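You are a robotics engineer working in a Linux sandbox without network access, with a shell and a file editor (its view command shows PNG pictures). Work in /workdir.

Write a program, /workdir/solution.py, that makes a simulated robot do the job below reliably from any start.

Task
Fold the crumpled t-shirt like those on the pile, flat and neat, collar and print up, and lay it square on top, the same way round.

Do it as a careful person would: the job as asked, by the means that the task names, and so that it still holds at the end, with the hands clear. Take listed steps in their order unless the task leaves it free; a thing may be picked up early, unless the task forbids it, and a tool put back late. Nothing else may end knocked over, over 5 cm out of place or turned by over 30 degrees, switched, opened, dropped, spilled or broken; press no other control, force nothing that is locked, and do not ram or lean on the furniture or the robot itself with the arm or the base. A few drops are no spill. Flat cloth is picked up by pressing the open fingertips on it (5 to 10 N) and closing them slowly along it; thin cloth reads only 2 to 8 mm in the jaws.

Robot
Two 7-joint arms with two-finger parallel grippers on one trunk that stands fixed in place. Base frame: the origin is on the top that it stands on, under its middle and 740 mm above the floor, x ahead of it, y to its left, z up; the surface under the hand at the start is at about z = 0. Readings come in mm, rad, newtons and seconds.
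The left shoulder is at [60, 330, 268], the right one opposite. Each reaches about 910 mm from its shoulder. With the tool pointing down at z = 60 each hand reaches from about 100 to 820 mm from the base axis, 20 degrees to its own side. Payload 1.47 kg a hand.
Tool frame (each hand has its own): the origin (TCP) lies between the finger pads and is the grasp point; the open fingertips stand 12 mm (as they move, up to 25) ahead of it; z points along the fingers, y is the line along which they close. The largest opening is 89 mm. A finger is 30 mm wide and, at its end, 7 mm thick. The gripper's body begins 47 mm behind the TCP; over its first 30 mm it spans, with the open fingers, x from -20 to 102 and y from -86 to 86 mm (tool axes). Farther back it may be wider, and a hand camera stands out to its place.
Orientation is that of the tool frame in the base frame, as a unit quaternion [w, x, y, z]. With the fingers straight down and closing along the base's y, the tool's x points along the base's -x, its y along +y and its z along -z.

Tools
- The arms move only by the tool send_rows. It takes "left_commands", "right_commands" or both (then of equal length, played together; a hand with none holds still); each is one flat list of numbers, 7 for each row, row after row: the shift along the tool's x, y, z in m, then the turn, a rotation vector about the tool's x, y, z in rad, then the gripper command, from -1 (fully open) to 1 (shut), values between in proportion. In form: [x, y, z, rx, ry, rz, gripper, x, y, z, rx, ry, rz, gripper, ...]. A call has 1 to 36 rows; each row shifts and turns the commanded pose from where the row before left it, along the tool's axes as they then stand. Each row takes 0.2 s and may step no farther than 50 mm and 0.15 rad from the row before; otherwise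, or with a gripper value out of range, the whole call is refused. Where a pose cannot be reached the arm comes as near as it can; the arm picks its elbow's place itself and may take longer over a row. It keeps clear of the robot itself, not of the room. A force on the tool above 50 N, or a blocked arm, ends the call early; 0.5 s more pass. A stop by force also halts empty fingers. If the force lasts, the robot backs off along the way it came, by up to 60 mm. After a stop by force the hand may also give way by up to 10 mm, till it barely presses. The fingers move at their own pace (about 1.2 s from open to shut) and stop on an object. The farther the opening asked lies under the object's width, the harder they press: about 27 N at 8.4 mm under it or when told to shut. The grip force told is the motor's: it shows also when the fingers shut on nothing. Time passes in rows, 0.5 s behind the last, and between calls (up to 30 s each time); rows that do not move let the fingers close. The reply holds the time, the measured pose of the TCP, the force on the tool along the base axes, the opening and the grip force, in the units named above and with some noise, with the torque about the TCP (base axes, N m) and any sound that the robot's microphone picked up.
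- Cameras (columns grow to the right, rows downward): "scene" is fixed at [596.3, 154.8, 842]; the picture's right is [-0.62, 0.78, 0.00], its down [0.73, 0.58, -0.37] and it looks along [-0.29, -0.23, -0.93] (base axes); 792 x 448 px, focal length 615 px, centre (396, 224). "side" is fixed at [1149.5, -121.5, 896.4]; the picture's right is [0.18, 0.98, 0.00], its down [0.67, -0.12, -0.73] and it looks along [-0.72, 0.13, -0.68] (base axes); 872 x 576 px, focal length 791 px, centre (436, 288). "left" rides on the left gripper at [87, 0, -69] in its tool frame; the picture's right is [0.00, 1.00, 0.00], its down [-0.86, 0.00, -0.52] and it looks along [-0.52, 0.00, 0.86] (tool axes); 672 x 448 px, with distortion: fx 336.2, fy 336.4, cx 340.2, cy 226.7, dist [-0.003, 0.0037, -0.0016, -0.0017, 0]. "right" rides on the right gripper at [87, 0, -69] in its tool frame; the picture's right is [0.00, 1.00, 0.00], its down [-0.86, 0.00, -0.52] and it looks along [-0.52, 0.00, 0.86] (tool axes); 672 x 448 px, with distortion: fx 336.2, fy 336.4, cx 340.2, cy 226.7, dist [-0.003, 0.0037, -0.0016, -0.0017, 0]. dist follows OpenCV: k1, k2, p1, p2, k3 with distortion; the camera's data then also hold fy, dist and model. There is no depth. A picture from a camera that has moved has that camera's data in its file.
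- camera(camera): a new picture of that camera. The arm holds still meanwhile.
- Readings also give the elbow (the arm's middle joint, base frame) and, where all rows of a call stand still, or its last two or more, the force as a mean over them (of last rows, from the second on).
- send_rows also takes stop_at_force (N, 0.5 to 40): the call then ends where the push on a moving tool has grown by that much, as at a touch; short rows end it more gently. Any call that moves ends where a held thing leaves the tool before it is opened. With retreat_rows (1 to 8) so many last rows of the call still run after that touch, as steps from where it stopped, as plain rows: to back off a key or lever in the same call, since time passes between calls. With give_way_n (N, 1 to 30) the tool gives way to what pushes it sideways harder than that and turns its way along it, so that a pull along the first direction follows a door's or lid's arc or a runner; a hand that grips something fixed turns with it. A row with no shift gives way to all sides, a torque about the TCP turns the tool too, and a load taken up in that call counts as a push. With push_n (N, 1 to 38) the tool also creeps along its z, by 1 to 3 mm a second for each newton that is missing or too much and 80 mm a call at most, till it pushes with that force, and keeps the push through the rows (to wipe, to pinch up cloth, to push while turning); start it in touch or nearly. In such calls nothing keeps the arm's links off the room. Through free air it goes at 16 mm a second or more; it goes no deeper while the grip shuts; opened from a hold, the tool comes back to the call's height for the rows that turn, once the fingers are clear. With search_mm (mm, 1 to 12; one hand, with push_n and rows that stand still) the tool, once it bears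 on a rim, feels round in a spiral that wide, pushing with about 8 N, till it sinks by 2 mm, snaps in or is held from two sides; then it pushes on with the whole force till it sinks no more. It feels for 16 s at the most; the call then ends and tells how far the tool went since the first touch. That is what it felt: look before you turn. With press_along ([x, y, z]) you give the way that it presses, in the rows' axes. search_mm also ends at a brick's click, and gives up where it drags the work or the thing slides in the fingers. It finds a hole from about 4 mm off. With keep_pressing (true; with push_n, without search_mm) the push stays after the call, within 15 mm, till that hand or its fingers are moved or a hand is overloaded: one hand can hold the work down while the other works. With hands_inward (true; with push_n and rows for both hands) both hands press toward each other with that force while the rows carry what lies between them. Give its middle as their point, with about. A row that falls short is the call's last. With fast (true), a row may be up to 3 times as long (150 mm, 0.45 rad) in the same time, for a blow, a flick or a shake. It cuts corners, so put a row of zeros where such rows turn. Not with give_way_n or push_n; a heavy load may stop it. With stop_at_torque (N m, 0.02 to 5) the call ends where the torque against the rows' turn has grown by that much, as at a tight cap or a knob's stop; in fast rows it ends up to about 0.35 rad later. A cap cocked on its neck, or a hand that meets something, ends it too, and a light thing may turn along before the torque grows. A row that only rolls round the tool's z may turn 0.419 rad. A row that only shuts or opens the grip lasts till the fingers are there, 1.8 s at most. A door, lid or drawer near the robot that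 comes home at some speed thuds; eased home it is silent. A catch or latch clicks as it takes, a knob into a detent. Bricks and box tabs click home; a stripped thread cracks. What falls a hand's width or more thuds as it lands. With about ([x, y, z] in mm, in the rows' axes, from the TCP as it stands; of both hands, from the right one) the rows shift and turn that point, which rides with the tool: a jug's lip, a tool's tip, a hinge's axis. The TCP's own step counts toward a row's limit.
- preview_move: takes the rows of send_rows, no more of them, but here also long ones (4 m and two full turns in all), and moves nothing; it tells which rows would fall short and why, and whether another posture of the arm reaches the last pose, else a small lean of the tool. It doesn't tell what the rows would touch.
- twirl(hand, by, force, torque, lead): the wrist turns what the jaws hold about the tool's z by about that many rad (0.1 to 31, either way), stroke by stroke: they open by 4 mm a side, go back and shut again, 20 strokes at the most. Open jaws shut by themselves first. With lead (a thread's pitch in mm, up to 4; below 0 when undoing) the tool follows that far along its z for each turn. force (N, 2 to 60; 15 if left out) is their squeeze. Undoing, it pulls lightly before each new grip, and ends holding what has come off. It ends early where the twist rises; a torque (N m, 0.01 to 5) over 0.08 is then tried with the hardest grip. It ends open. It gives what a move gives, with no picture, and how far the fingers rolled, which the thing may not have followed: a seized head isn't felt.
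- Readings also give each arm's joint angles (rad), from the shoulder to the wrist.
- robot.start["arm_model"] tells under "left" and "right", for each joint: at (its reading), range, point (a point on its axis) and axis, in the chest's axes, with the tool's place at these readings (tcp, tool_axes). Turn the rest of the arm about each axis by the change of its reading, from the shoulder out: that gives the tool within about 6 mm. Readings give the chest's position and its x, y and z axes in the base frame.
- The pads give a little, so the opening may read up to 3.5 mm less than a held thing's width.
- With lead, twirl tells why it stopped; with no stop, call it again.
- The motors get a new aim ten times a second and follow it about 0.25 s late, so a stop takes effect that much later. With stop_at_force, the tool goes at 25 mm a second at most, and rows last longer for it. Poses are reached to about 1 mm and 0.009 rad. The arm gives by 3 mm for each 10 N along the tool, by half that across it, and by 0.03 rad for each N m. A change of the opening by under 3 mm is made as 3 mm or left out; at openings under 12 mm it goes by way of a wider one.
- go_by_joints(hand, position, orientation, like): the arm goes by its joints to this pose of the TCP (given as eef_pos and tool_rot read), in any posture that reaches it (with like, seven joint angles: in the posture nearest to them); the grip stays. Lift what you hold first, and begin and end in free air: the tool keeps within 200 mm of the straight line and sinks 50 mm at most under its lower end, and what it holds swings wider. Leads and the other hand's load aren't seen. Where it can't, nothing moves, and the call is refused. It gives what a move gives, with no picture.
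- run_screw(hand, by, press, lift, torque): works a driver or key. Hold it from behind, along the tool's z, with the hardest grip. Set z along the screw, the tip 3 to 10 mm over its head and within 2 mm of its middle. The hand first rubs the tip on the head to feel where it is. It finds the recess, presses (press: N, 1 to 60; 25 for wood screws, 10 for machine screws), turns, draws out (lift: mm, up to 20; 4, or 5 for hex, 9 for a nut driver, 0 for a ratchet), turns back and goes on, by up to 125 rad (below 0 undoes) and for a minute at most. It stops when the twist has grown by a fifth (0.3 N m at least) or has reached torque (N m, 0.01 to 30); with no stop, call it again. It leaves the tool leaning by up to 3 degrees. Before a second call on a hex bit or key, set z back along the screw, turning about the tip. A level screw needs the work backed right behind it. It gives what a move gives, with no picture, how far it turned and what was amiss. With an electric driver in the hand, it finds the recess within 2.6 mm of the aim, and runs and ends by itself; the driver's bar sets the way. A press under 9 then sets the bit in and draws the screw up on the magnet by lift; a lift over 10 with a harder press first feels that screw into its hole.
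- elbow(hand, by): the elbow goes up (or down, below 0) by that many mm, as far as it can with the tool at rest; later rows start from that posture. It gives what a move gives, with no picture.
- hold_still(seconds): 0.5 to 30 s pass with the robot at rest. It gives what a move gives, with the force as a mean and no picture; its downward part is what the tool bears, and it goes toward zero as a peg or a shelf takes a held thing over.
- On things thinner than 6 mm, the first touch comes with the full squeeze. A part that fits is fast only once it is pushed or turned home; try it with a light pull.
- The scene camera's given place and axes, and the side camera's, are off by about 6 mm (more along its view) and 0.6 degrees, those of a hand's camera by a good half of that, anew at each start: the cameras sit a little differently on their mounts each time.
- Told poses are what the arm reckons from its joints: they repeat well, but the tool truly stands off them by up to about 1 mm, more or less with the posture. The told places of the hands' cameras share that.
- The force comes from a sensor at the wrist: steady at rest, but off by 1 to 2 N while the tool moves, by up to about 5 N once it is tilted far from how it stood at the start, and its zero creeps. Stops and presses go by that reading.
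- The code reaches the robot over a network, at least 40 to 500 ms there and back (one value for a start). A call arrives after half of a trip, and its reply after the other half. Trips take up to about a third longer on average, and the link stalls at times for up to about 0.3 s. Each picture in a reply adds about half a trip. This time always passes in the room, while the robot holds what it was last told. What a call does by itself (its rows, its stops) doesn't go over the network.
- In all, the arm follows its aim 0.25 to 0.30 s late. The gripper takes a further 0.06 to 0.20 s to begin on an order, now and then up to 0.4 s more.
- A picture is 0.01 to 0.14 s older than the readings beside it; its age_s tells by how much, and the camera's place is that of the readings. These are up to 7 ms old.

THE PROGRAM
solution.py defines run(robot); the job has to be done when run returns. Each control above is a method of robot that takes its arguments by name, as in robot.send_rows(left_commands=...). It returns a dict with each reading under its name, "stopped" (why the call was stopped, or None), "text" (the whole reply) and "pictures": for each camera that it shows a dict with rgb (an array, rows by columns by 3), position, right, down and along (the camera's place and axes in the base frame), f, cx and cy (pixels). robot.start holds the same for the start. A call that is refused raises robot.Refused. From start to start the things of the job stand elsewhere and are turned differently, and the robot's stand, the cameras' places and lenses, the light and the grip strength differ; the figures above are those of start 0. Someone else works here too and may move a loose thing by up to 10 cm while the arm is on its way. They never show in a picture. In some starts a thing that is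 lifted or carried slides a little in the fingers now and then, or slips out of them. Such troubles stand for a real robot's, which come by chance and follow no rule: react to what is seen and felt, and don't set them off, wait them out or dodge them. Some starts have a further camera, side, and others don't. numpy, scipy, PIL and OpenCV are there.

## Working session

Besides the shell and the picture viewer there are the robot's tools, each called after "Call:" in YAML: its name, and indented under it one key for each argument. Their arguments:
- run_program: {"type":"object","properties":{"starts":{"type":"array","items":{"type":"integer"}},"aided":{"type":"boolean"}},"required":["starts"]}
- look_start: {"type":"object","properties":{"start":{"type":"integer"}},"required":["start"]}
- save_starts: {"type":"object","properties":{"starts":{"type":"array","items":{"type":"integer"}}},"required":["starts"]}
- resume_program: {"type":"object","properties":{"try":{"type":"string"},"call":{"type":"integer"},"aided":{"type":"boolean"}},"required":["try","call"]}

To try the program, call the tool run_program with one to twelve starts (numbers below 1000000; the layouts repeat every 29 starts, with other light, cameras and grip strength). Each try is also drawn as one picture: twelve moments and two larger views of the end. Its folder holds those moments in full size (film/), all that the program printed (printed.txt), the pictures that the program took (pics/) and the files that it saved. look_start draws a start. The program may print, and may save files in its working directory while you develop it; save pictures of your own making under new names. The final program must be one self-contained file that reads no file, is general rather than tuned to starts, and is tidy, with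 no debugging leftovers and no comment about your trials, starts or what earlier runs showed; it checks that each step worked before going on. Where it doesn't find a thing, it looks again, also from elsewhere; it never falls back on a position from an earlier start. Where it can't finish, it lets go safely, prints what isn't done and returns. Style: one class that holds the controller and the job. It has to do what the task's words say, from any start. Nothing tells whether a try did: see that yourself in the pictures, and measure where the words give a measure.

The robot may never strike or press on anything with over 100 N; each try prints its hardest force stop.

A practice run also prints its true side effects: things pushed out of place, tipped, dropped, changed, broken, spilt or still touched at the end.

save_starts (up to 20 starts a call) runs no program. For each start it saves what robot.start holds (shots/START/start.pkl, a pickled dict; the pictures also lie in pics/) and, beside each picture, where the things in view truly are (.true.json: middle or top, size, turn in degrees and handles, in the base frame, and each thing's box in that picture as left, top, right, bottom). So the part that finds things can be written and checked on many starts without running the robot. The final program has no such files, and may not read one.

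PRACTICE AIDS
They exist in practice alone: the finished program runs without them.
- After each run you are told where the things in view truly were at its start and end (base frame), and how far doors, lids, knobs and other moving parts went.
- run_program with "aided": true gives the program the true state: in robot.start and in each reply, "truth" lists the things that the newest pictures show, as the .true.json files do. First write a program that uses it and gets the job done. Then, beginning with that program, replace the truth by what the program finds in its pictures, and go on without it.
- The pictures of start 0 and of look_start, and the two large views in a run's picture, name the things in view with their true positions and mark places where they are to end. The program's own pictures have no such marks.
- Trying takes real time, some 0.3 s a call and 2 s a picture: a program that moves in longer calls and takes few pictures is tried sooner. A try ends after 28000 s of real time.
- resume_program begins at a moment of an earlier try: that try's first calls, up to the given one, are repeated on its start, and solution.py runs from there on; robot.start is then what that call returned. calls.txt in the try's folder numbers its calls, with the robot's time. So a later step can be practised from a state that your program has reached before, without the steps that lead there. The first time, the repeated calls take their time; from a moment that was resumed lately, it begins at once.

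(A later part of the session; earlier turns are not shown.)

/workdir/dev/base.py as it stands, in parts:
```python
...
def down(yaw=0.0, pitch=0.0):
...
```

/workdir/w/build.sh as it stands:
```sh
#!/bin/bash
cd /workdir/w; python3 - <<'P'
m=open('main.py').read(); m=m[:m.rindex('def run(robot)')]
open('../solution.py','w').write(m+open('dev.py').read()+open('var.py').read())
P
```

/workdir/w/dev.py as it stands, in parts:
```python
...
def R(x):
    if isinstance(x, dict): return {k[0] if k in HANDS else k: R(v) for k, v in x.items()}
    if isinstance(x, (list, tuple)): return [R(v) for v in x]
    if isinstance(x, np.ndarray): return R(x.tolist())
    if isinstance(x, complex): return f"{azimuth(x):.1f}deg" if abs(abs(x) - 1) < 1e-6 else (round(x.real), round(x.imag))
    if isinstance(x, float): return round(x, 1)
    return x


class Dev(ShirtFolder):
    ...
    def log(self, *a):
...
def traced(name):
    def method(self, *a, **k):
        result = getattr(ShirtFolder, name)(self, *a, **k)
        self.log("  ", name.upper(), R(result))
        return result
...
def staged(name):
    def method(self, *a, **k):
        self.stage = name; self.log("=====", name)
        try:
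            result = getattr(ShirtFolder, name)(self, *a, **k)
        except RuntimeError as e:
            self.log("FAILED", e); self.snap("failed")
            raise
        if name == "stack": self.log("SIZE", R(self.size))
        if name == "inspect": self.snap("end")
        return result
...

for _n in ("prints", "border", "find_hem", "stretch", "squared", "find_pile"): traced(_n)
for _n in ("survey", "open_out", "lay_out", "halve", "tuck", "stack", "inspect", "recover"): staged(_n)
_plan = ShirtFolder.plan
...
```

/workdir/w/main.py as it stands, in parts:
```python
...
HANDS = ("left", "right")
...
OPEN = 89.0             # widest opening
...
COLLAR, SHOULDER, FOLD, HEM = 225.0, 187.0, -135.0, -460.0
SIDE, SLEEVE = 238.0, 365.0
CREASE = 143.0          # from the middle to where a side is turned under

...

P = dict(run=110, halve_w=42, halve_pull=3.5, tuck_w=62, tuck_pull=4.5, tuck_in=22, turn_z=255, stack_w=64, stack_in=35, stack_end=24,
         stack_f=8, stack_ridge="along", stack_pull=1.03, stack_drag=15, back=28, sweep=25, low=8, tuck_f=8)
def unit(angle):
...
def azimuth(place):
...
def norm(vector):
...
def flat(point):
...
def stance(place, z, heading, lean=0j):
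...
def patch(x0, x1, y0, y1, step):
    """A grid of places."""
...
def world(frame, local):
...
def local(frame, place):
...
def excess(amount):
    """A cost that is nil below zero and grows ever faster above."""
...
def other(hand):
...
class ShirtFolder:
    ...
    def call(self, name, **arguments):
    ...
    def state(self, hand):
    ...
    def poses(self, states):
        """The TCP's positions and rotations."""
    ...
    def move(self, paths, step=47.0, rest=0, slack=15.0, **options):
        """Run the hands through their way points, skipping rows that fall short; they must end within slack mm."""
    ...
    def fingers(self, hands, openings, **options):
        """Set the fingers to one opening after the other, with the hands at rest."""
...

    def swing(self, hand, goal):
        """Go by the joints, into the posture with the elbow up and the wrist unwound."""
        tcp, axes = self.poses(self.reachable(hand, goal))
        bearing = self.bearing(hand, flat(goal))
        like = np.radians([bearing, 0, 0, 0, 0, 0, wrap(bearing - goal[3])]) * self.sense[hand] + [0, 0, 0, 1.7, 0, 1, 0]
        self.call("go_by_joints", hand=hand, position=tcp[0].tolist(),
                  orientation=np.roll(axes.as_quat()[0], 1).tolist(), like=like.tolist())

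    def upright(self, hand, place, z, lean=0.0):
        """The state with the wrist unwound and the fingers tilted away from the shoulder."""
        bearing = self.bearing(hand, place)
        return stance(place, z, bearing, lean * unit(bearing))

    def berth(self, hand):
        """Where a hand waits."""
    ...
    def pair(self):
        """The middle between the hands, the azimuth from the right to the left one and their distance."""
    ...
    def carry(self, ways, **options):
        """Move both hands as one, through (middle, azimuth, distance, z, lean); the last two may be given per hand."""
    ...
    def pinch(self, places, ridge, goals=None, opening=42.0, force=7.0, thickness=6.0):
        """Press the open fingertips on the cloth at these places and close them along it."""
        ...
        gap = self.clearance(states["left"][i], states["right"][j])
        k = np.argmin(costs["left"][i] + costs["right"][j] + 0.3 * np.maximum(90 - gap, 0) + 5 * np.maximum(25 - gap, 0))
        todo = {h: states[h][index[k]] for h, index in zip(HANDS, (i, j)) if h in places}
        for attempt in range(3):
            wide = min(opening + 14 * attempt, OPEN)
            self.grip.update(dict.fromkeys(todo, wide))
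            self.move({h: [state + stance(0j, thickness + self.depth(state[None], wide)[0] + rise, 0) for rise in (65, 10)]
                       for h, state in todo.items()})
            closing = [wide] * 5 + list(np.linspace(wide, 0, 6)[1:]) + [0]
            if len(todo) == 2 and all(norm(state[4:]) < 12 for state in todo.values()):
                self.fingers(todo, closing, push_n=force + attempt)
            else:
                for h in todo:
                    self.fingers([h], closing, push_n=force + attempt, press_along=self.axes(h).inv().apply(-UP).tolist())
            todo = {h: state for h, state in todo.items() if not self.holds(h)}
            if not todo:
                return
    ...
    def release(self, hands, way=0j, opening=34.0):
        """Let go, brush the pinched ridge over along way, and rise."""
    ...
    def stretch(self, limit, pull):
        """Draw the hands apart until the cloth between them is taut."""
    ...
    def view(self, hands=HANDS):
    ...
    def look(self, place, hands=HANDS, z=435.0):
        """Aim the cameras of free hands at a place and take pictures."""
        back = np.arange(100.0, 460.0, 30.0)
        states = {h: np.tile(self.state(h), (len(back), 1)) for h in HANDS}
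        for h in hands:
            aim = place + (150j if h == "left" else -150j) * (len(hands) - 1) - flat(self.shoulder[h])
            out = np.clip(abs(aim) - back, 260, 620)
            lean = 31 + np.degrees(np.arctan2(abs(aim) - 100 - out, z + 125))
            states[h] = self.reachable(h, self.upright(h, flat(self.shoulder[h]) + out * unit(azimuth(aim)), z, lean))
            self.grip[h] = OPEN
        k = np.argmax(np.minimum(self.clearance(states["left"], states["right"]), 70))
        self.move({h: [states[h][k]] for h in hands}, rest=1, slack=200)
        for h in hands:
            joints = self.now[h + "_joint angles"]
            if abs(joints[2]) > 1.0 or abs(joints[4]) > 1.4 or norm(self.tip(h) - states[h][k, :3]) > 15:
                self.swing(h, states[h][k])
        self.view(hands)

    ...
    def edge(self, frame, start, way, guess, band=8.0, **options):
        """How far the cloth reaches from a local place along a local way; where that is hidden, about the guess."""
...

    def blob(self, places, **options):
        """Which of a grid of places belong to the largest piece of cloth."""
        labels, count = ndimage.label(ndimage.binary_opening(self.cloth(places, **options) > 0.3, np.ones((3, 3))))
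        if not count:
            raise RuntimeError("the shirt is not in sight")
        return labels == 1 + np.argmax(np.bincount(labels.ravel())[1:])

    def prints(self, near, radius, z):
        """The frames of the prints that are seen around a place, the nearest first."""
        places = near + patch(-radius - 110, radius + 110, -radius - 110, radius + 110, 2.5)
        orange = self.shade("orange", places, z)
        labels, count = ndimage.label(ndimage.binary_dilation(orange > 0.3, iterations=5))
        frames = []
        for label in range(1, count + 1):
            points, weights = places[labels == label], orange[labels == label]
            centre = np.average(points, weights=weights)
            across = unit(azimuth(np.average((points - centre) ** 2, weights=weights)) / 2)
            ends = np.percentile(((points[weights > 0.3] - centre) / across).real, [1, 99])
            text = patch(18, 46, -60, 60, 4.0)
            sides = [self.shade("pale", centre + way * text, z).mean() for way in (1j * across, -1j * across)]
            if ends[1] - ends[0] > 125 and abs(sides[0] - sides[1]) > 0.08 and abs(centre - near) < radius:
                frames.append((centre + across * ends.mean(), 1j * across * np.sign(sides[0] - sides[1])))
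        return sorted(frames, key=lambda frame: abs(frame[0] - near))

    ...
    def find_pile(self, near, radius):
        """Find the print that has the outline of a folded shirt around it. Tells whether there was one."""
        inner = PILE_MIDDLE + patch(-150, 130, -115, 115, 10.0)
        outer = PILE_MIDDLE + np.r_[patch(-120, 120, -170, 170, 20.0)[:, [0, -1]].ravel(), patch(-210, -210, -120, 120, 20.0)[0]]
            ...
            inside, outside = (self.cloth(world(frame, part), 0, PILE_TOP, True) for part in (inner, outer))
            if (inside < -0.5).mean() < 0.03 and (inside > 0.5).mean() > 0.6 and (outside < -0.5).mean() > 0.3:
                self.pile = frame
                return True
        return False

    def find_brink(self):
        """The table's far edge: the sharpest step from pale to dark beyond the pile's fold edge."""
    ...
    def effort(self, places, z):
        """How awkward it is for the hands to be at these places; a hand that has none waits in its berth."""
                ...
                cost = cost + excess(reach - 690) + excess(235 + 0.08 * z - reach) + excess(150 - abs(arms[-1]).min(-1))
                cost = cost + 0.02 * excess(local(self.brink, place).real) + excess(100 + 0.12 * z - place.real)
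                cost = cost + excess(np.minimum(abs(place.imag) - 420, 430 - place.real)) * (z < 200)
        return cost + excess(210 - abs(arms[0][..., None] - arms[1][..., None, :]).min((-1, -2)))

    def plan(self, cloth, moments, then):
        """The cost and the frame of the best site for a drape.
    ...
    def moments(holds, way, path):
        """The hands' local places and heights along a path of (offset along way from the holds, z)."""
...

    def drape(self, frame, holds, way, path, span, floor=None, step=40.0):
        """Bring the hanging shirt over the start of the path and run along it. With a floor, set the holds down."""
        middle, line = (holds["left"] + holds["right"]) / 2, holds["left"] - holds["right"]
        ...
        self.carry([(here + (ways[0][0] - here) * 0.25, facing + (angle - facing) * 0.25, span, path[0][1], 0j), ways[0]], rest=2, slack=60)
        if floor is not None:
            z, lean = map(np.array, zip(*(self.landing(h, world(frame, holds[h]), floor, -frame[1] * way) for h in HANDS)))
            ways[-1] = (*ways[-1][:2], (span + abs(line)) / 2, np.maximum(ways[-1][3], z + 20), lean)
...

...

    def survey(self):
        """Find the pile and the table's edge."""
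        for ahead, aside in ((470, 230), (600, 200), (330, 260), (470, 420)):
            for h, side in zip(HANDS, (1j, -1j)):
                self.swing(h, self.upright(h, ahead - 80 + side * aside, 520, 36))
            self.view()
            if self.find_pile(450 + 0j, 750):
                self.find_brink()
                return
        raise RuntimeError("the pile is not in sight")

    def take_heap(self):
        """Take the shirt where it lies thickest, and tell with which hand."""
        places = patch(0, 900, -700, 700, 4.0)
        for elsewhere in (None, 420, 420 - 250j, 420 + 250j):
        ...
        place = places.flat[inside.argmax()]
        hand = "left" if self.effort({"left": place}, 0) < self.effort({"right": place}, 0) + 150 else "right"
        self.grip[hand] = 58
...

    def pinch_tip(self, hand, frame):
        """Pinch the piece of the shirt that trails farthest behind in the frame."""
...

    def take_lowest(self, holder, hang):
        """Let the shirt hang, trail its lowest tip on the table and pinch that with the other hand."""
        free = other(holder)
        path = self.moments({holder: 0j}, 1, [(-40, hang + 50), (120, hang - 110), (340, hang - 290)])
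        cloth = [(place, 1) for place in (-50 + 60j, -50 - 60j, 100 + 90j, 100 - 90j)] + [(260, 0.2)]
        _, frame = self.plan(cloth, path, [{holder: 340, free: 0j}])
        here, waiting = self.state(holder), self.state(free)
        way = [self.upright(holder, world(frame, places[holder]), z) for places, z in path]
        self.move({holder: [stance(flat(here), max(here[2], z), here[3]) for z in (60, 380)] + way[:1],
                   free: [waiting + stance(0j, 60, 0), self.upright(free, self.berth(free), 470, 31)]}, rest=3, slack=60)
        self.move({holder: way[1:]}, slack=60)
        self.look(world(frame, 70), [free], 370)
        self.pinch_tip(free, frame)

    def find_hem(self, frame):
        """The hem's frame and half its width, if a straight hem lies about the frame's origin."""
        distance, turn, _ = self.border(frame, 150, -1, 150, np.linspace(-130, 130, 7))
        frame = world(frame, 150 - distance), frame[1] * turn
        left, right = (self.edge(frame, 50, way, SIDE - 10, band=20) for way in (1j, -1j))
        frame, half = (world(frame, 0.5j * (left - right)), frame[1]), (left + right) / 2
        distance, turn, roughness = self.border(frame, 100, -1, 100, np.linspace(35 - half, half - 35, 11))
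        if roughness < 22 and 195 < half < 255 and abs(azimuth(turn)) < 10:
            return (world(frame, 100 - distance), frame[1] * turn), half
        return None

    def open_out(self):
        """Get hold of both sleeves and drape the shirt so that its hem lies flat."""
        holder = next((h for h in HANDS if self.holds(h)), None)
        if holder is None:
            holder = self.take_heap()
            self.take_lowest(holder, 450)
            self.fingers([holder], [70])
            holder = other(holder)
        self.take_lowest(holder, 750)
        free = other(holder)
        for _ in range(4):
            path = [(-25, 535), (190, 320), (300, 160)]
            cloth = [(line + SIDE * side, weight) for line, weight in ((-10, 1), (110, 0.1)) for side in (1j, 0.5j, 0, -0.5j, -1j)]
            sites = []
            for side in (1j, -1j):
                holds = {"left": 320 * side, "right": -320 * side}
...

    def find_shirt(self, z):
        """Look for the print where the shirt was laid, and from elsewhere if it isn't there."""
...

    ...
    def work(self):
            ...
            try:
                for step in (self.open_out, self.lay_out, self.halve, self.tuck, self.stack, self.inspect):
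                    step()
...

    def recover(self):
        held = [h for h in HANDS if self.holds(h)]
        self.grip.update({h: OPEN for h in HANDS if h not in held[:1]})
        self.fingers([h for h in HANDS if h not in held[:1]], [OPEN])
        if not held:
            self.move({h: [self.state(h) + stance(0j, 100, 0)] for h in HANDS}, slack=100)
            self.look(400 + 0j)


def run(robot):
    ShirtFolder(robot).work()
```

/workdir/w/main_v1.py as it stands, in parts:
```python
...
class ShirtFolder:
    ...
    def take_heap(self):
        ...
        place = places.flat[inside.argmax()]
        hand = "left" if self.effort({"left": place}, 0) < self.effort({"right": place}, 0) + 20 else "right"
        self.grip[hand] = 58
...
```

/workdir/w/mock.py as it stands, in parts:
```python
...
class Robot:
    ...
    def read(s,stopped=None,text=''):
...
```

View /tmp/a.png

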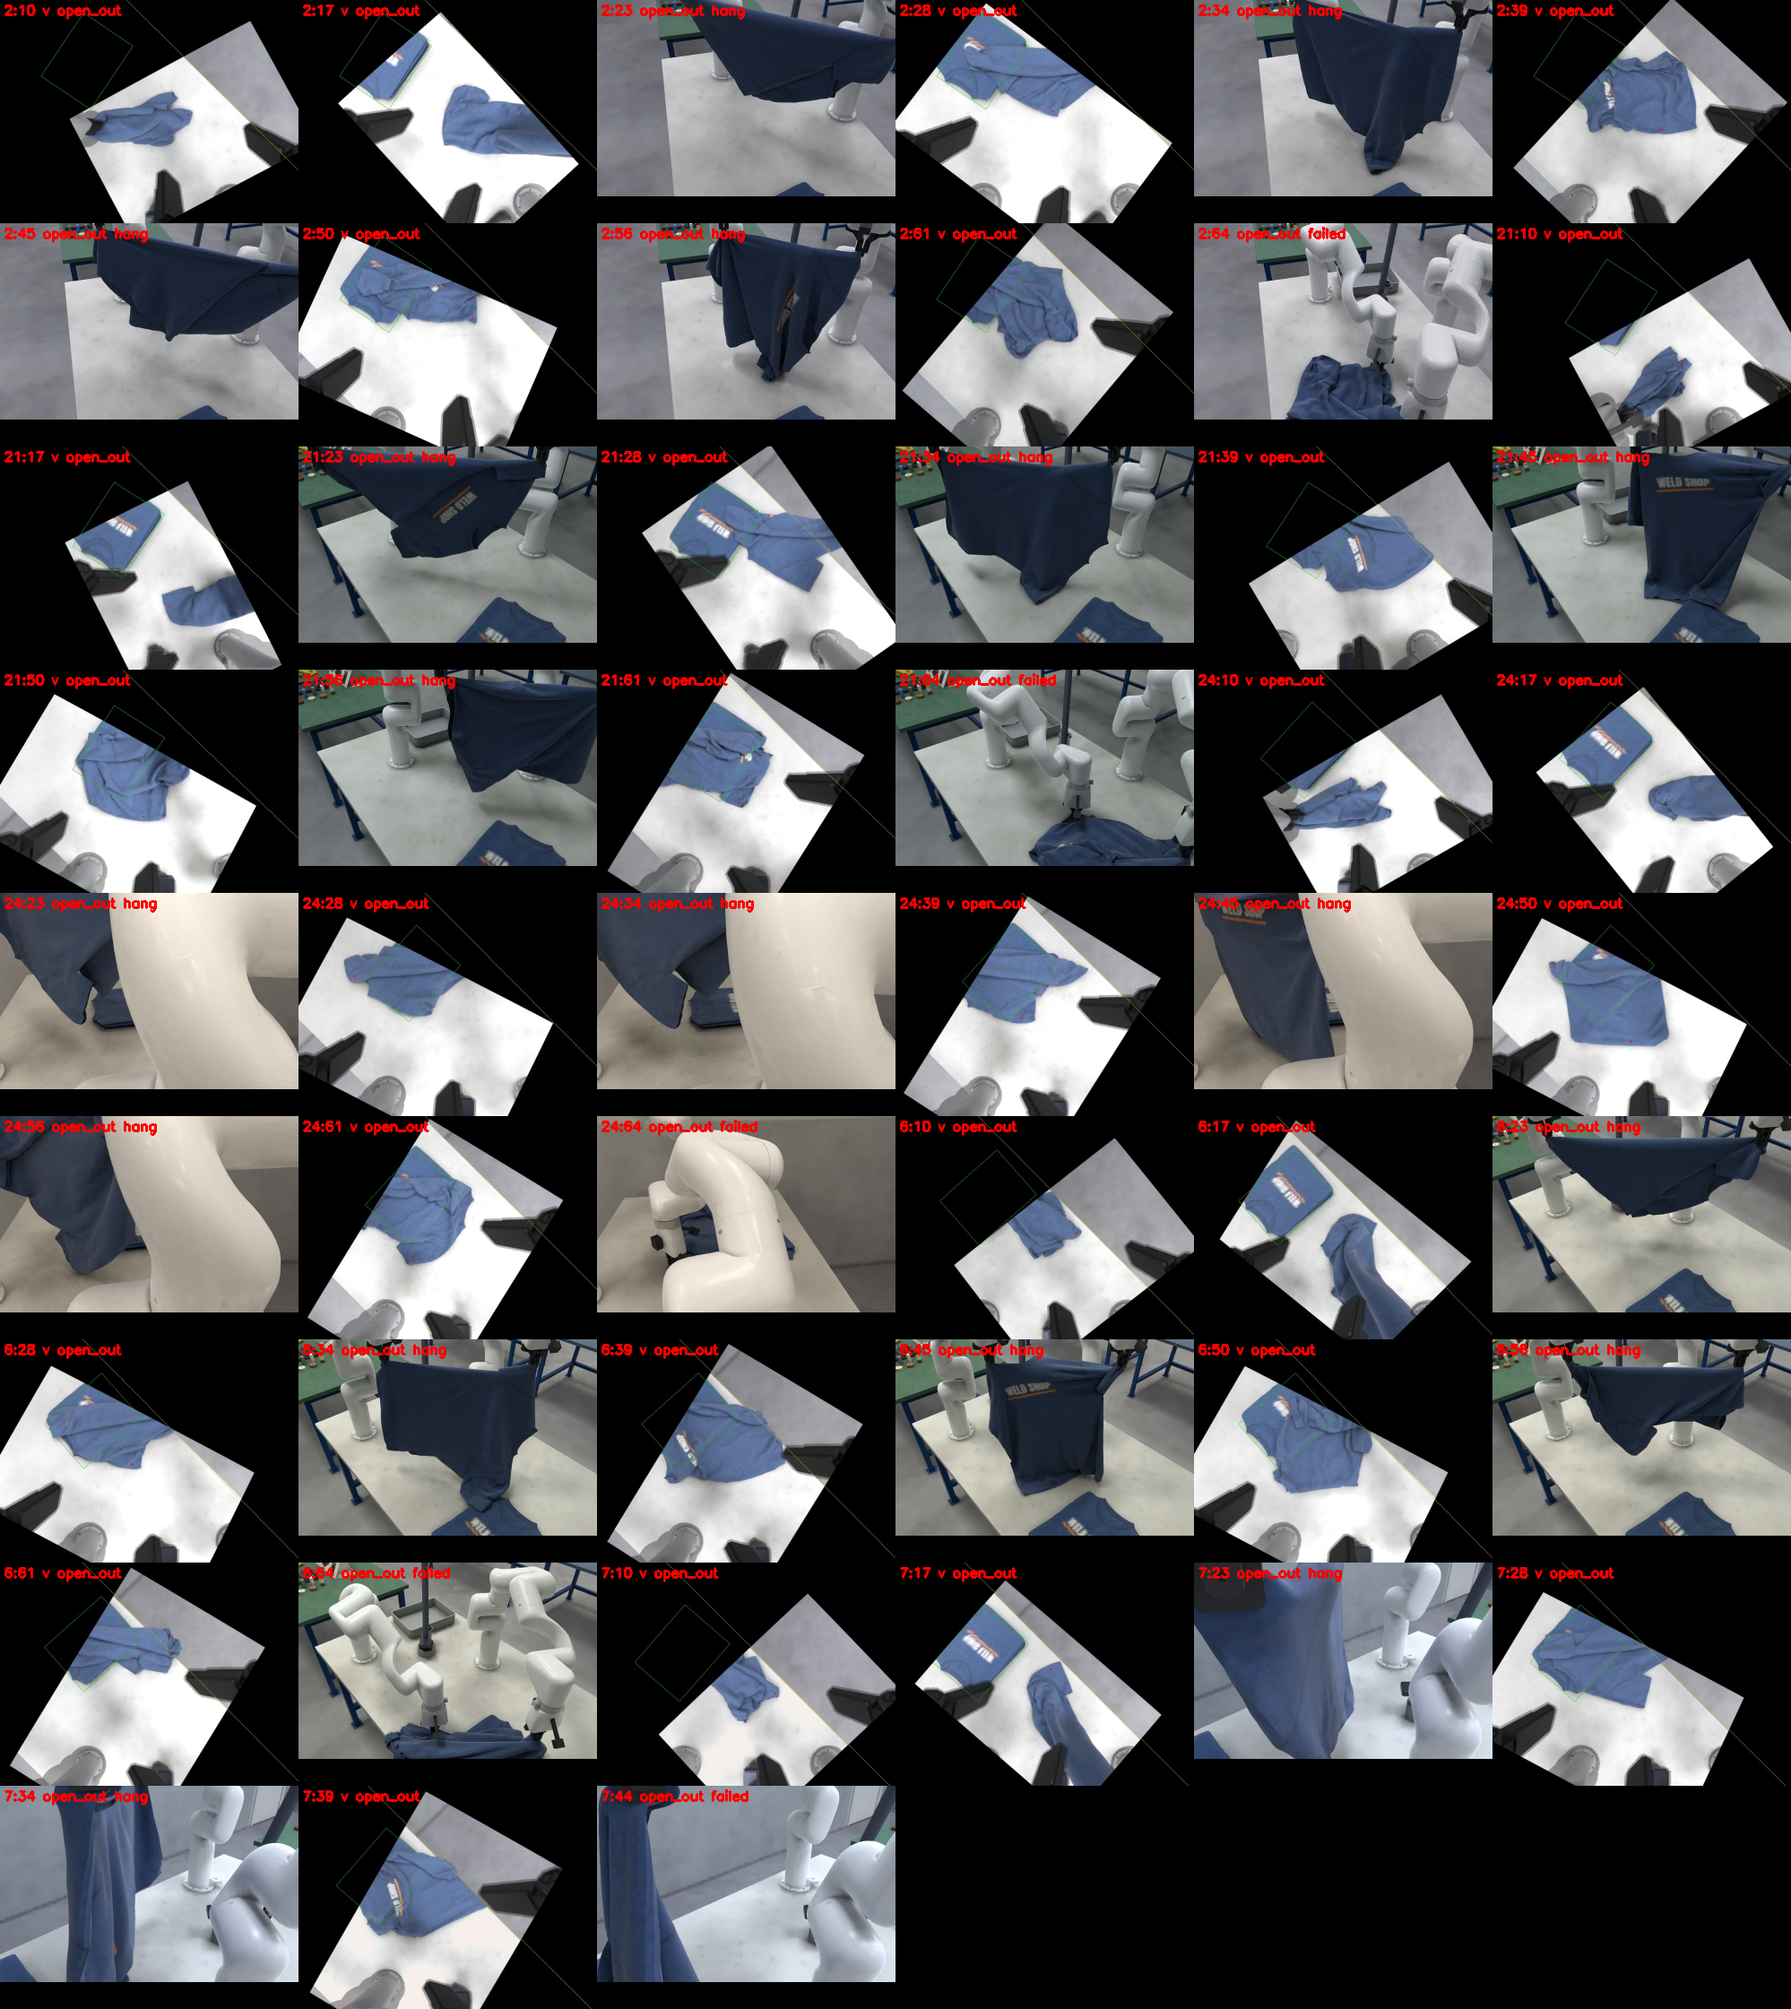

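```bash
cd /workdir; cat > /tmp/w.py <<'E'
import glob,re,sys
for f in sorted(glob.glob(f'runs/{sys.argv[1]}_*/log.txt')):
    seq={'l':[],'r':[]}
    for l in open(f):
        for h,ww in re.findall(r'\|(\w) \[.*?\] w=([\d.]+)',l):
            ww=float(ww); s='|' if ww>20 else ww
            if not seq[h] or seq[h][-1]!=s: seq[h].append(s)
    for h in 'lr': print(f.split('/')[1],h,*seq[h])
E
python3 /tmp/w.py 012; python3 /tmp/w.py 010; for n in 14 7; do grep -B8 "FAILED the cloth" runs/012_start$n/log.txt | grep -v truth | cut -c1-330; done; grep -h -B3 "held thing" runs/010_*/log.txt | grep -v truth | cut -c1-400
```

```text
012_start0 l | 8.8 8.3 | 3.5 |
012_start0 r | 8.8 5.1 5.6 5.1
012_start13 l | 10.8 10.4
012_start13 r |
012_start14 l | 7.1 6.4 6.0 | 8.4 0.0 | 7.6 4.1 | 8.0 4.3 4.8 4.3 | 8.8 2.8
012_start14 r | 4.1 3.6 4.3 4.1 3.6 4.1 | 8.8 4.1 4.3 4.1 4.3 | 8.8 |
012_start17 l | 10.0 9.6 | 7.6 4.0 4.4 |
012_start17 r | 7.2 6.4
012_start2 l | 6.0 4.8 | 3.6 | 3.6 | 7.6 5.6 4.8 4.3 4.1
012_start2 r | 2.8 2.4 | 4.1 2.8 | 8.0 |
012_start21 l | 7.1 6.8 | 6.5 3.7 | 4.1 | 7.1 3.1 3.7 3.1
012_start21 r | 5.1 3.1 | 7.1 2.0 | 5.1 |
012_start23 l | 8.5 7.9 | 3.6 | 7.2 3.6 | 7.6 7.2 0.0 |
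012_start23 r | 3.6 3.2 3.6 3.2 3.6 | 7.6 4.0
012_start24 l | 4.8 | 6.5 5.5 6.1 5.5 | 8.4 7.2 6.8 4.0 | 7.2 3.6
012_start24 r | 4.0 3.2 | 6.1 3.6 | 7.6 |
012_start25 l | 8.4 7.9 | 4.3 4.0 4.3 4.0 |
012_start25 r | 4.0 3.6 4.0 3.6
012_start5 l | 6.0 5.6 | 4.4 4.0 4.4 4.0 | 3.6 4.0 3.6 | 4.8 5.6 5.2 4.4
012_start5 r | 2.8 2.4 2.8 2.4 | 8.8 3.2 | 2.4 |
012_start6 l | 6.3 5.3 | 5.3 | 3.6 4.0 3.6 4.0 | 8.9 8.2 5.9
012_start6 r | 8.9 4.3 | 5.0 4.0 | 4.3 |
012_start7 l | 7.2 6.5 | 6.8 3.6 4.0 | 5.2 3.6 4.0 3.6
012_start7 r | 4.0 3.6 3.1 | 8.8 6.8 0.0 |
010_start0 l | 8.8 8.3 8.0 | 8.8 5.1 | 2.4 1.9 | 3.2 2.9 | 8.8 3.5 | 2.4 | 2.4 |
010_start0 r | 4.5 | 3.5 | 3.5 | 3.5 3.2 |
010_start13 l | 8.5 5.2 4.8 |
010_start13 r | 6.8 6.4 6.0 | 2.3 2.0 2.3 |
010_start17 l | 11.6 10.8 | 6.8 6.4 0.0 | 5.2 4.8 | 4.0 | 4.4 4.0
010_start17 r | 3.6 3.2 | 8.0 7.6 4.8 5.6
010_start23 l | 8.8 8.5 | 7.6 4.0 3.6
010_start23 r | 4.0 3.6 3.2 | 6.8 6.5 5.9 0.0
010_start26 l | 7.9 7.6 | 5.9 4.9 5.2 4.9 4.3 | 3.6 3.2 | 5.2 4.9 |
010_start26 r | 6.8 6.5 | 3.6 | 3.6 | 3.6 3.2 |
010_start29 l |
010_start29 r |
010_start42 l | 10.3 9.9 | 6.4 4.4 4.0 | 5.3 3.3 | 1.5 | 5.5 1.5 | 7.3 5.9 5.5 5.9 | 0.0 | 3.5 |
010_start42 r | 7.7 3.5 | 7.3 3.5 | 5.5 2.9 | 4.8 2.4 | 5.5 2.4 | 4.8 2.0 |
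010_start46 l | 10.0 9.6 9.2 | 4.0 3.6 | 2.8 | 7.6 3.2 | 2.8 | 2.8 | 0.0 | 2.8 2.4 |
010_start46 r | 6.0 3.6 3.2 | 7.6 6.8 4.4 | 2.8 | 3.2 | 4.0 3.6 | 8.0 4.0 |
010_start52 l | 9.5 9.2 | 8.1 5.3 4.8 5.3 4.8 | 5.9 5.3 | 3.6 | 3.6 | 6.7 6.4 5.9 | 7.6 6.4 |
010_start52 r | 3.9 3.6 | 3.9 3.6 | 3.6 | 3.9 3.6 | 3.6 | 6.4 4.5 |
010_start55 l | 8.8 8.5 | 7.6 4.9 4.0 3.6 | 7.6 7.2 | 4.9 4.0 | 7.6 7.2 6.8 | 8.5 7.6 |
010_start55 r | 7.2 4.0 3.6 | 4.0 | 4.9 | 4.0 | 4.0 |
010_start58 l | 8.5 8.2 | 4.1 | 8.2 4.8 4.4 | 4.1 3.7 | 2.7 | 4.1 | 6.1 5.4 | 0.0 | 0.0 | 4.1 3.7 4.1 |
010_start58 r | 4.4 4.1 | 3.7 | 3.7 | 3.1 2.7 | 3.7 |
010_start81 l | 10.5 9.6 | 4.7 4.3 4.0 4.3 4.0 | 2.5 | 2.8 | 8.1 3.7 | 8.1 2.5 |
010_start81 r | 6.8 2.5 2.8 2.5 | 7.1 6.8 6.5 | 2.5 1.9 | 1.6 | 2.5 |
[16] t=52 w=683      send  |l [260, -55, 369, -62, 15, -27] w=88.8 F=[-0.5, 0.1, -0.1] q=[0.7, -0.6, 0.3, 2.3, 0.3, 0.9, -0.2] |r [399, -398, 460, -11, 0, 0] w=4.1 F=[-0.2, 0.1, -0.4] q=[-0.1, -0.3, -0.1, 1.6, -0.0, 1.8, 0.0]
[17] t=52 w=687 PINCH {'l': (270, -116)} [np.float64(-62.4)] {}
[18] t=55 w=712      send  |l [270, -117, 16, -63, 0, 0] w=42.0 F=[-0.6, 0.2, 0.1] q=[0.7, 0.4, 0.4, 2.1, -0.3, 0.6, 0.2] |r [399, -397, 461, -11, 0, 0] w=4.1 F=[-0.3, 0.3, -0.3] q=[-0.1, -0.3, -0.1, 1.6, -0.0, 1.8, 0.0]
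[19] t=64 w=840      send  |l [271, -119, 5, -63, 0, -1] w=8.4 F=[-1.2, -0.2, 7.3] q=[0.7, 0.4, 0.4, 2.1, -0.3, 0.6, 0.3] |r [399, -397, 461, -11, 0, 0] w=4.1 F=[-0.3, 0.4, -0.2] q=[-0.1, -0.3, -0.1, 1.6, -0.0, 1.8, 0.0]
[19] t=64 w=840    PLAN [np.float64(7.9), [(360, 24), '0.0deg']]
[19] t=64 w=840    PLAN [np.float64(90.3), [(534, 24), '-142.0deg']]
[20] t=67 w=882      send stopped in row 7 (left hand): the held thing left the tool; the comman |l [273, -109, 263, -61, 0, 0] w=0.0 F=[-0.3, 0.2, -0.2] q=[0.6, 0.0, 0.5, 1.8, -0.0, 1.3, 0.1] |r [398, -393, 462, -11, 0, 0] w=4.1 F=[0.0, 0.1, -0.8] q=[-0.0, -0.3, -0.1, 1.6, -0.0, 1.9, 0.0]
[20] t=67 w=882 FAILED the cloth left the left hand
[39] t=113 w=1702    FIND_HEM None
[39] t=113 w=1702 PINCH {'r': (311, 202)} [np.float64(-0.6)] {}
[40] t=116 w=1727      send  |l [594, 444, 161, 18, 0, 0] w=3.6 F=[-0.3, -0.5, -0.4] q=[-0.1, 0.3, -0.1, 1.8, 0.0, 1.1, 0.1] |r [310, 203, 16, -1, 0, 0] w=42.8 F=[-0.1, -0.2, 0.1] q=[0.8, 0.7, 0.4, 1.7, -0.3, 0.8, 1.3]
[41] t=125 w=1837      send  |l [594, 444, 161, 18, 0, 0] w=3.6 F=[-0.1, -0.5, -0.4] q=[-0.1, 0.3, -0.1, 1.8, 0.0, 1.1, 0.1] |r [311, 205, 9, -1, 0, 0] w=8.8 F=[0.6, -0.4, 7.2] q=[0.8, 0.7, 0.4, 1.7, -0.3, 0.8, 1.4]
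[41] t=125 w=1838    PLAN [np.float64(19.4), [(294, 174), '0.0deg']]
[41] t=125 w=1838    PLAN [np.float64(113.3), [(552, 36), '136.0deg']]
[42] t=129 w=1884      send  |l [294, 405, 534, 18, 0, 0] w=3.6 F=[-0.2, -0.8, -0.8] q=[-0.1, -0.5, -0.1, 1.4, -0.1, 2.1, 0.1] |r [297, -56, 532, 49, -1, 0] w=6.8 F=[-0.2, 0.1, -1.4] q=[0.5, -0.1, 0.3, 1.1, 0.0, 2.1, -0.0]
[43] t=133 w=1921      send stopped in row 3 (right hand): the held thing left the tool; the comma |l [293, 473, 534, 18, 0, 0] w=3.6 F=[-0.2, -0.3, -1.4] q=[-0.1, -0.4, -0.3, 1.4, -0.1, 2.1, -0.1] |r [297, -123, 533, 49, 0, 0] w=0.0 F=[0.0, -0.1, -0.5] q=[0.4, -0.2, 0.2, 1.3, 0.1, 2.1, -0.2]
[43] t=133 w=1921 FAILED the cloth left the right hand
[24] t=60 w=875     send_rows  |l [530, -187, 199] w=6.8 F=[0.3, 0.2, 0.0] q=[0.3, 0.8, 0.8, 1.1, -0.4, 1.2, -0.8] |r [445, -670, 332] w=3.2 F=[0.0, 0.0, -0.6] q=[-0.6, 0.1, -0.1, 1.5, 0.0, 1.5, -0.0]
[25] t=66 w=1013     send_rows  |l [494, 92, 499] w=6.4 F=[-0.6, -0.1, -0.9] q=[0.2, 0.1, 0.3, 1.1, -0.0, 1.7, 2.1] |r [495, -467, 499] w=3.2 F=[0.1, 0.4, -0.8] q=[-0.3, 0.1, 0.0, 1.1, -0.0, 1.9, 1.3]
[26] t=69 w=1064     send_rows stopped in row 3 (left hand): the held thing left the tool; the commanded pose is now the measured one |l [493, 154, 499] w=0.0 F=[-0.2, 0.1, 0.0] q=[0.1, 0.1, 0.3, 1.1, -0.0, 1.8, 2.0] |r [495, -530, 499] w=3.2 F=[-0.3, 0.0, -0.8] q=[-0.4, 0.1, -0.0, 1.1, 0.0, 1.8, 1.1]
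--
[37] t=94 w=1483 SIDE sleeve
[38] t=96 w=1510     send_rows  |l [665, 203, 300] w=3.6 F=[-0.2, -0.7, -1.7] q=[-0.1, 0.5, 0.4, 1.1, -0.1, 1.5, 1.8] |r [328, 70, 152] w=6.5 F=[0.1, -0.3, -0.3] q=[-0.0, 0.2, 1.0, 2.1, -0.2, 1.0, 1.1]
[39] t=100 w=1586     send_rows  |l [473, 71, 660] w=3.6 F=[-0.5, -1.7, -1.2] q=[-0.0, -0.2, 0.5, 1.1, 0.1, 1.5, 0.9] |r [474, -307, 661] w=5.9 F=[-0.2, 0.4, -0.8] q=[-0.5, -0.3, 0.3, 1.1, 0.2, 1.7, 0.5]
[40] t=102 w=1622     send_rows stopped in row 2 (right hand): the held thing left the tool; the commanded pose is now the measured one |l [474, 108, 659] w=3.6 F=[0.1, -1.0, -1.9] q=[-0.1, -0.2, 0.4, 1.1, 0.2, 1.5, 0.8] |r [473, -344, 662] w=0.0 F=[-0.2, -0.3, -0.1] q=[-0.5, -0.2, 0.3, 1.1, 0.2, 1.7, 0.4]
```

```bash
cd /workdir; sed -n 40,48p runs/012_start23/calls.txt | cut -c1-900; ls runs/012_start23/film runs/012_start23/pics
```

```text
40 110.6 s send_rows
41 112.3 s send_rows
42 113.7 s send_rows
43 117.4 s send_rows
44 127.4 s send_rows
45 130.2 s send_rows
46 132.3 s send_rows
47 132.4 s camera
48 134.5 s send_rows
runs/012_start23/film:
00_0s.png
01_14s.png
02_22s.png
03_34s.png
04_46s.png
05_64s.png
06_71s.png
07_89s.png
08_103s.png
09_117s.png
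10_127s.png
11_135s.png

runs/012_start23/pics:
000_left.json
000_left.png
000_right.json
000_right.png
000_scene.json
000_scene.png
000_side.json
000_side.png
004_left.json
004_left.png
005_right.json
005_right.png
013_right.json
013_right.png
024_left.json
024_left.png
032_side.json
032_side.png
039_left.json
039_left.png
047_side.json
047_side.png
054_right.json
054_right.png
064_side.json
064_side.png
```

```bash
cd /workdir/w; python3 - <<'E'
s=open('main.py').read()
def rep(a,b,n=1):
    global s
    assert s.count(a)==n,(a,s.count(a))
    s=s.replace(a,b)
def block(start,end,new):
    global s
    i=s.index(start); j=s.index(end,i); s=s[:i]+new+s[j:]

block('    def swing(self','    def upright(','''    def unwind(self, hand):
        """Go by the joints to a lookout in front of the shoulder, with the elbow up and the wrist unwound."""
        goal = self.upright(hand, flat(self.shoulder[hand]) + 345 * unit(-17 if hand == "left" else 17), 520, 36)
        tcp, axes = self.poses(goal[None])
        like = np.array([np.radians(goal[3]) * self.sense[hand], 0, 0, 1.7, 0, 1, 0])
        self.call("go_by_joints", hand=hand, position=tcp[0].tolist(),
                  orientation=np.roll(axes.as_quat()[0], 1).tolist(), like=like.tolist())

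    def wound(self, hand):
        joints = self.now[hand + "_joint angles"]
        return abs(joints[2]) > 1.1 or abs(joints[4]) > 1.5

''')
rep('''        for h in hands:
            joints = self.now[h + "_joint angles"]
            if abs(joints[2]) > 1.0 or abs(joints[4]) > 1.4 or norm(self.tip(h) - states[h][k, :3]) > 15:
                self.swing(h, states[h][k])
''','''        for h in hands:
            if self.wound(h) or norm(self.tip(h) - states[h][k, :3]) > 40:
                self.unwind(h)
                self.move({h: [states[h][k]]}, rest=1, slack=200)
''')
rep('''            closing = [wide] * 5 + list(np.linspace(wide, 0, 6)[1:]) + [0]''','''            closing = [wide] * 5 + list(np.linspace(wide, 12, 4)[1:]) + [0]''')
rep('''                cost = cost + 0.02 * excess(local(self.brink, place).real) + excess(100 + 0.12 * z - place.real)
''','''                cost = cost + 0.2 * (z < 200) * excess(local(self.brink, place).real + 60) + excess(100 + 0.12 * z - place.real)
''')
rep('''(inside > 0.5).mean() > 0.6 and (outside < -0.5).mean() > 0.3''','''(inside > 0.5).mean() > 0.5 and (outside < -0.5).mean() > 0.25''')
block('    def blob(self','    def prints(','''    def outline(self, near, radius):
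        """The places that the largest piece of cloth around here covers."""
        places = near + patch(-radius, radius, -radius, radius, 3.0)
        labels, count = ndimage.label(ndimage.binary_opening(self.cloth(places) > 0.3, np.ones((3, 3))))
        if not count:
            raise RuntimeError("the shirt is not in sight")
        return places[labels == 1 + np.argmax(np.bincount(labels.ravel())[1:])]

    @staticmethod
    def corner(points, way):
        """Where to pinch the piece of cloth that reaches farthest along way, and the azimuth from its tip inward."""
        reach = (points / way).real
        tip = points[reach > reach.max() - 7]
        tip = tip[np.argmin(abs(tip - tip.mean()))]
        inward = azimuth(points[abs(points - tip) < 45].mean() - tip)
        return tip + P["inset"] * unit(inward), inward

''')
block('    def survey(self','    def take_heap(','''    def survey(self):
        """Find the pile and the table's edge."""
        for h in HANDS:
            self.unwind(h)
        self.view()
        for elsewhere in (None, 450 + 400j, 650 + 100j, 500 - 350j):
            if elsewhere is not None:
                self.look(elsewhere, z=520)
            if self.find_pile(450 + 0j, 750):
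                self.find_brink()
                return
        raise RuntimeError("the pile is not in sight")

''')
rep('''< self.effort({"right": place}, 0) + 150 else''','''< self.effort({"right": place}, 0) + 20 else''')
block('    def pinch_tip(self','    def find_shirt(','''    def take_lowest(self, holder, hang):
        """Let the shirt hang, trail its lowest tip on the table and pinch that with the other hand."""
        free = other(holder)
        path = self.moments({holder: 0j}, 1, [(-30, hang + 50), (180, hang - 160), (400, hang - 400)])
        cloth = [(place + side, 1) for place in (-20, 80, 180) for side in (70j, -70j)] + [(300, 0.1)]
        _, frame = self.plan(cloth, path, [{holder: 400, free: 60}])
        here, waiting = self.state(holder), self.state(free)
        way = [self.upright(holder, world(frame, places[holder]), z) for places, z in path]
        self.move({holder: [stance(flat(here), max(here[2], z), here[3]) for z in (60, 380)] + way[:1],
                   free: [waiting + stance(0j, 60, 0), self.upright(free, self.berth(free), 470, 31)]}, rest=3, slack=60)
        self.move({holder: way[1:]}, slack=60)
        self.look(world(frame, 120), [free], 370)
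        place, ridge = self.corner(self.outline(world(frame, 100), 330), -frame[1])
        self.pinch({free: place}, ridge)

    def spread(self):
        """Raise both holds, draw them apart and tell how far they go."""
        self.move({h: [self.state(h) * [1, 1, 0, 1, 0, 0] + stance(0j, max(self.tip(h)[2], 180), 0),
                       self.upright(h, 420 + side, 560)] for h, side in zip(HANDS, (205j, -205j))}, slack=60)
        return self.stretch(730, 3.0)

    def trail(self, span, holder, zone):
        """Drape the lowest part of the hanging shirt, let go with one hand and look at that part.

        zone: local places that have to lie on the free table, with the holder on their imaginary side. Tells the
        frame, whose real axis is the way that the hands went, and the direction to the holder's side."""
        free, top = other(holder), 590 if span < SIDE_SPAN else 530
        path = [(-top, top), (-270, 270)]
        sites = []
        for side in (1j, -1j):
            holds, spots = {holder: side * span / 2, free: -side * span / 2}, [z.real + side * z.imag for z in zone]
            then = [{holder: 0.3 * span * side - 230, free: spots[0]}]
            if len(zone) > 4:
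                then = [{holder: spots[0], free: spots[-1]}]
            sites.append((*self.plan([(spot, 1) for spot in spots], self.moments(holds, 1, path), then), holds, side))
        _, frame, holds, side = min(sites, key=lambda site: site[0])
        self.drape(frame, holds, 1, path, span - 12)
        ends = {h: world(frame, 0.3 * span * np.sign(place.imag) * 1j - 220) for h, place in holds.items()}
        ends = {h: end - self.brink[1] * max(local(self.brink, end).real + 120, 0) for h, end in ends.items()}
        self.move({h: [stance(end, 110, self.state(h)[3])] for h, end in ends.items()}, slack=80)
        self.release([free], opening=60)
        self.look(world(frame, side * np.mean(np.imag(zone)) - 400), [free])
        return frame, side * frame[1]

    def take_corners(self, corners, **options):
        """Pinch two corners, with whichever hands reach them more easily."""
        order = min((corners, corners[::-1]), key=lambda pair: self.effort({h: c[0] for h, c in zip(HANDS, pair)}, 0))
        self.pinch(*({h: corner[k] for h, corner in zip(HANDS, order)} for k in (0, 1)))

    def open_out(self):
        """Go from tip to tip until the hands hold the two corners of the hem, and tell their span.

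        The span tells what is held. Below a diagonal hangs a sleeve. Below both sleeves hangs the hem. Below a
        side hangs, under each hand, the fellow of the corner that it holds."""
        holder = next((h for h in HANDS if self.holds(h)), None)
        hang = 750 if holder else 560
        free = holder or self.take_heap()
        holder = other(free)
        self.take_lowest(free, hang)
        self.fingers([free], [70])
        self.take_lowest(holder, 750)
        longest = HEM_SPAN - 15
        for _ in range(4):
            span = self.spread()
            if span < longest:
                return span
            if span < SIDE_SPAN:
                zone = [line + 1j * (span / 2 - aside) for line in (-440, -350) for aside in (10, 110)]
            elif span < SLEEVE_SPAN:
                zone = [-490 + 230j, -490 + 80j, -400 + 110j, -400 - 110j, -490 - 80j, -490 - 230j]
            else:
                zone = [line + aside for line in (-450, -350) for aside in (130j, -130j)]
            frame, side = self.trail(span, holder, zone)
            points = self.outline(world(frame, -420), 400)
            tip = self.corner(points, -frame[1])
            corners = [self.corner(points, way - frame[1]) for way in (side, -side)]
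            hem = corners[0][0] - corners[1][0]
            outward = -1j * hem / abs(hem) * (side / frame[1]).imag
            longest = HEM_SPAN + 15
            if (span < SLEEVE_SPAN and 375 < abs(hem) < 465 and abs(azimuth(hem / side)) < 15
                    and ((corners[0][0] - points) / outward).real.max() < 45):
                self.release([holder], opening=60)
                self.take_corners(corners)
            elif span < SIDE_SPAN:
                self.pinch({free: corners[0][0]}, corners[0][1])
            else:
                self.pinch({free: tip[0]}, tip[1])
                longest = HEM_SPAN - 15
        raise RuntimeError("the corners of the hem are not found")

    def change_hands(self):
        """Set the corners of the hem down one behind the other, and take each with the other hand."""
        path = [(-250, 690), (-230, 270), (-30, 70)]
        cloth = [(line + side, weight) for line, weight in ((0, 1), (-60, 0.3)) for side in (170j, -170j)] + [(-250, 0.03)]
        sites = []
        for side in (170j, -170j):
            holds = {"left": side, "right": -side}
            sites.append((*self.plan(cloth, self.moments(holds, 1, path + [(0, 20)]), [{"left": -side, "right": side}]), holds))
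        _, frame, holds = min(sites, key=lambda site: site[0])
        self.drape(frame, holds, 1, path, 340, floor=0)
        self.release(HANDS, -frame[1])
        self.look(frame[0])
        points = self.outline(frame[0], 330)
        corners = {}
        for h in HANDS:
            near = points[abs(points - world(frame, holds[other(h)])) < 110]
            if len(near) < 100:
                raise RuntimeError("a corner of the hem is not in sight")
            corners[h] = self.corner(near, frame[1] * unit(azimuth(170 + holds[other(h)])))
        self.pinch(*({h: corner[k] for h, corner in corners.items()} for k in (0, 1)))

    def share(self, frame, ends):
        """Give two local places to the hands, whichever way is easier."""
        return min((dict(zip(HANDS, order)) for order in (ends, ends[::-1])),
                   key=lambda holds: self.effort({h: world(frame, place) for h, place in holds.items()}, 0))

    def lay_out(self):
        """Lay the shirt out from its hem with the print up; the hem's end is let down in pleats."""
        span = self.open_out()
        hang, end = COLLAR - HEM - 25, FOLD - 50 - P["run"]
        path = [(end - COLLAR - 35, hang + 35), (end - 10, hang - 200), (end - FOLD + 85, FOLD - 50 - HEM - 25)]
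        holds = {"left": end + 215j, "right": end - 215j}
        cloth = [(place, weight) for side in (1j, -1j) for place, weight in (
            (SHOULDER + 150 * side, 0.02), (50 + 280 * side, 0.02), (20 + 90 * side, 0.3), (FOLD + 80 * side, 0.5),
            (FOLD + SIDE * side, 1), (end + SIDE * side, 0.3))]
        _, frame = self.plan(cloth, self.moments(holds, -1, path + [(0, 30)]), [{"left": FOLD + 220j, "right": FOLD - 220j}])
        for changed in (False, True):
            self.drape(frame, holds, -1, path, span - 10, gaze=35)
            self.view()
            prints = [found for found in self.prints(frame[0], 130, 6) if abs(found[0] - self.pile[0]) > 60]
            if prints or changed:
                break
            self.change_hands()
            span = self.spread()
        if not prints or abs(azimuth(prints[0][1] / frame[1])) > 25:
            raise RuntimeError("the shirt doesn't come to lie with its print up")
        self.carry([(world(frame, end), self.pair()[1], span - 20, 32, 0j)], slack=60)
        self.release(HANDS, opening=50)
        self.shirt = frame

''')
rep('''    def drape(self, frame, holds, way, path, span, floor=None, step=40.0):
        """Bring the hanging shirt over the start of the path and run along it. With a floor, set the holds down."""''',
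'''    def drape(self, frame, holds, way, path, span, floor=None, step=40.0, gaze=0.0):
        """Bring the hanging shirt over the start of the path and run along it.

        With a floor, the holds are set down on it. With gaze, the hands end tilted so far back along the cloth."""''')
rep('''        if floor is not None:
            z, lean''','''        ways[-1] = (*ways[-1][:4], -frame[1] * way * gaze)
        if floor is not None:
            z, lean''')
rep('''CREASE = 143.0 ''','''HEM_SPAN, SIDE_SPAN, SLEEVE_SPAN = 485.0, 590.0, 715.0      # the most that a taut hold there measures
CREASE = 143.0 ''')
rep("P = dict(run=110,","P = dict(inset=26, run=110,")
rep("for step in (self.open_out, self.lay_out,","for step in (self.lay_out,")
block('    def recover(self','\n\ndef run(','''    def recover(self):
        held = [h for h in HANDS if self.holds(h)][:1]
        free = [h for h in HANDS if h not in held]
        self.grip.update(dict.fromkeys(free, OPEN))
        self.fingers(free, [OPEN])
        self.move({h: [self.state(h) + stance(0j, max(200 - self.tip(h)[2], 0), 0)] for h in HANDS}, slack=200)
        for h in HANDS:
            if self.wound(h):
                self.unwind(h)
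        if not held:
            self.look(400 + 0j)
''')
open('main.py','w').write(s)
s=open('dev.py').read()
s=s.replace('"find_hem", ','"corner", ').replace('"open_out", "lay_out"','"open_out", "change_hands", "lay_out"')
s=s.replace('''        result = getattr(ShirtFolder, name)(self, *a, **k)
        self.log("  ", name.upper()''','''        result = getattr(super(Dev, self), name)(*a, **k)
        self.log("  ", name.upper()''')
s=s.replace('''        self.stage = name; self.log("=====", name)
''','''        outer, self.stage = self.stage, name; self.log("=====", name)
''').replace('''        if name == "stack": self.log''','''        if name in ("open_out", "change_hands"): self.stage = outer
        if name == "stack": self.log''')
s=s.replace("    if isinstance(x, float): return round(x, 1)","    if isinstance(x, float): return round(float(x), 1)")
open('dev.py','w').write(s)
E
cat > var.py <<'E'

VARIANTS = {}
P["limit"] = 330
PATIENCE = 60
MAIN = lambda x: x.work()
E
cat > mk.sh <<'E'
#!/bin/bash
cd /workdir/w; ./build.sh
echo "$@" | tr ' ' '\n' | OMP_NUM_THREADS=1 OPENBLAS_NUM_THREADS=1 xargs -P 2 -I{} sh -c 'python3 mock.py ../solution.py {} 2>&1 | grep -v "^variant" | tr "\n" " " | cut -c1-700; echo'
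E
chmod +x mk.sh; time ./mk.sh 0 13 17 2 15 6 19 7 1 18 21 5
```

```text
Starting over: the shirt doesn't come to lie with its print up clock 110.2 stage recover None == 0 t=110 u -763..-329 v -351..130 short [] 

Starting over: the shirt doesn't come to lie with its print up clock 120.0 stage recover None == 13 t=120 u -774..-447 v -157..314 short [] 

Starting over: the shirt doesn't come to lie with its print up clock 115.8 stage recover None == 17 t=116 u -628..-163 v -356..142 short [] 

Starting over: the corners of the hem are not found clock 127.8 stage recover None == 2 t=128 u -751..-187 v -401..120 short [] 

Starting over: a hand fell short of its goal clock 72.5 stage recover None == 15 t=73 u -366..-223 v -155..4 short ['left hand out of reach row 10 0.03 [-2.11 -0.57  2.24  1.07 -2.7  -1.66  3.05]\n', 'left hand out of reach row 0 0.10 [-2.37 -0.39  2.75  1.03 -3.   -1.66  3.05]\n', 'left hand out of reach row 0 0.14 [-2.48 -0.26  2.91  1.08 -3.05 -1.66  3.05]\n'] 

Starting over: a corner of the hem is not in sight clock 97.2 stage recover None == 6 t=98 u -393..-202 v -107..258 short [] 

Starting over: a corner of the hem is not in sight clock 94.8 stage recover None == 19 t=95 u -531..-70 v -24..372 short [] 

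Starting over: the shirt doesn't come to lie with its print up clock 168.0 stage recover None == 7 t=168 u -399..6 v -272..-37 short [] 

Starting over: the shirt doesn't come to lie with its print up clock 115.3 stage recover None == 1 t=115 u -540..23 v -39..381 short [] 

Starting over: the corners of the hem are not found clock 138.2 stage recover None == 18 t=138 u -419..183 v -690..-127 short [] 

Starting over: the shirt doesn't come to lie with its print up clock 142.0 stage recover None == 21 t=142 u -644..8 v -262..294 short [] 

Starting over: the corners of the hem are not found clock 143.8 stage recover None == 5 t=144 u -310..198 v -353..124 short [] 

real	2m9.405s
user	3m46.504s
sys	0m6.069s
```

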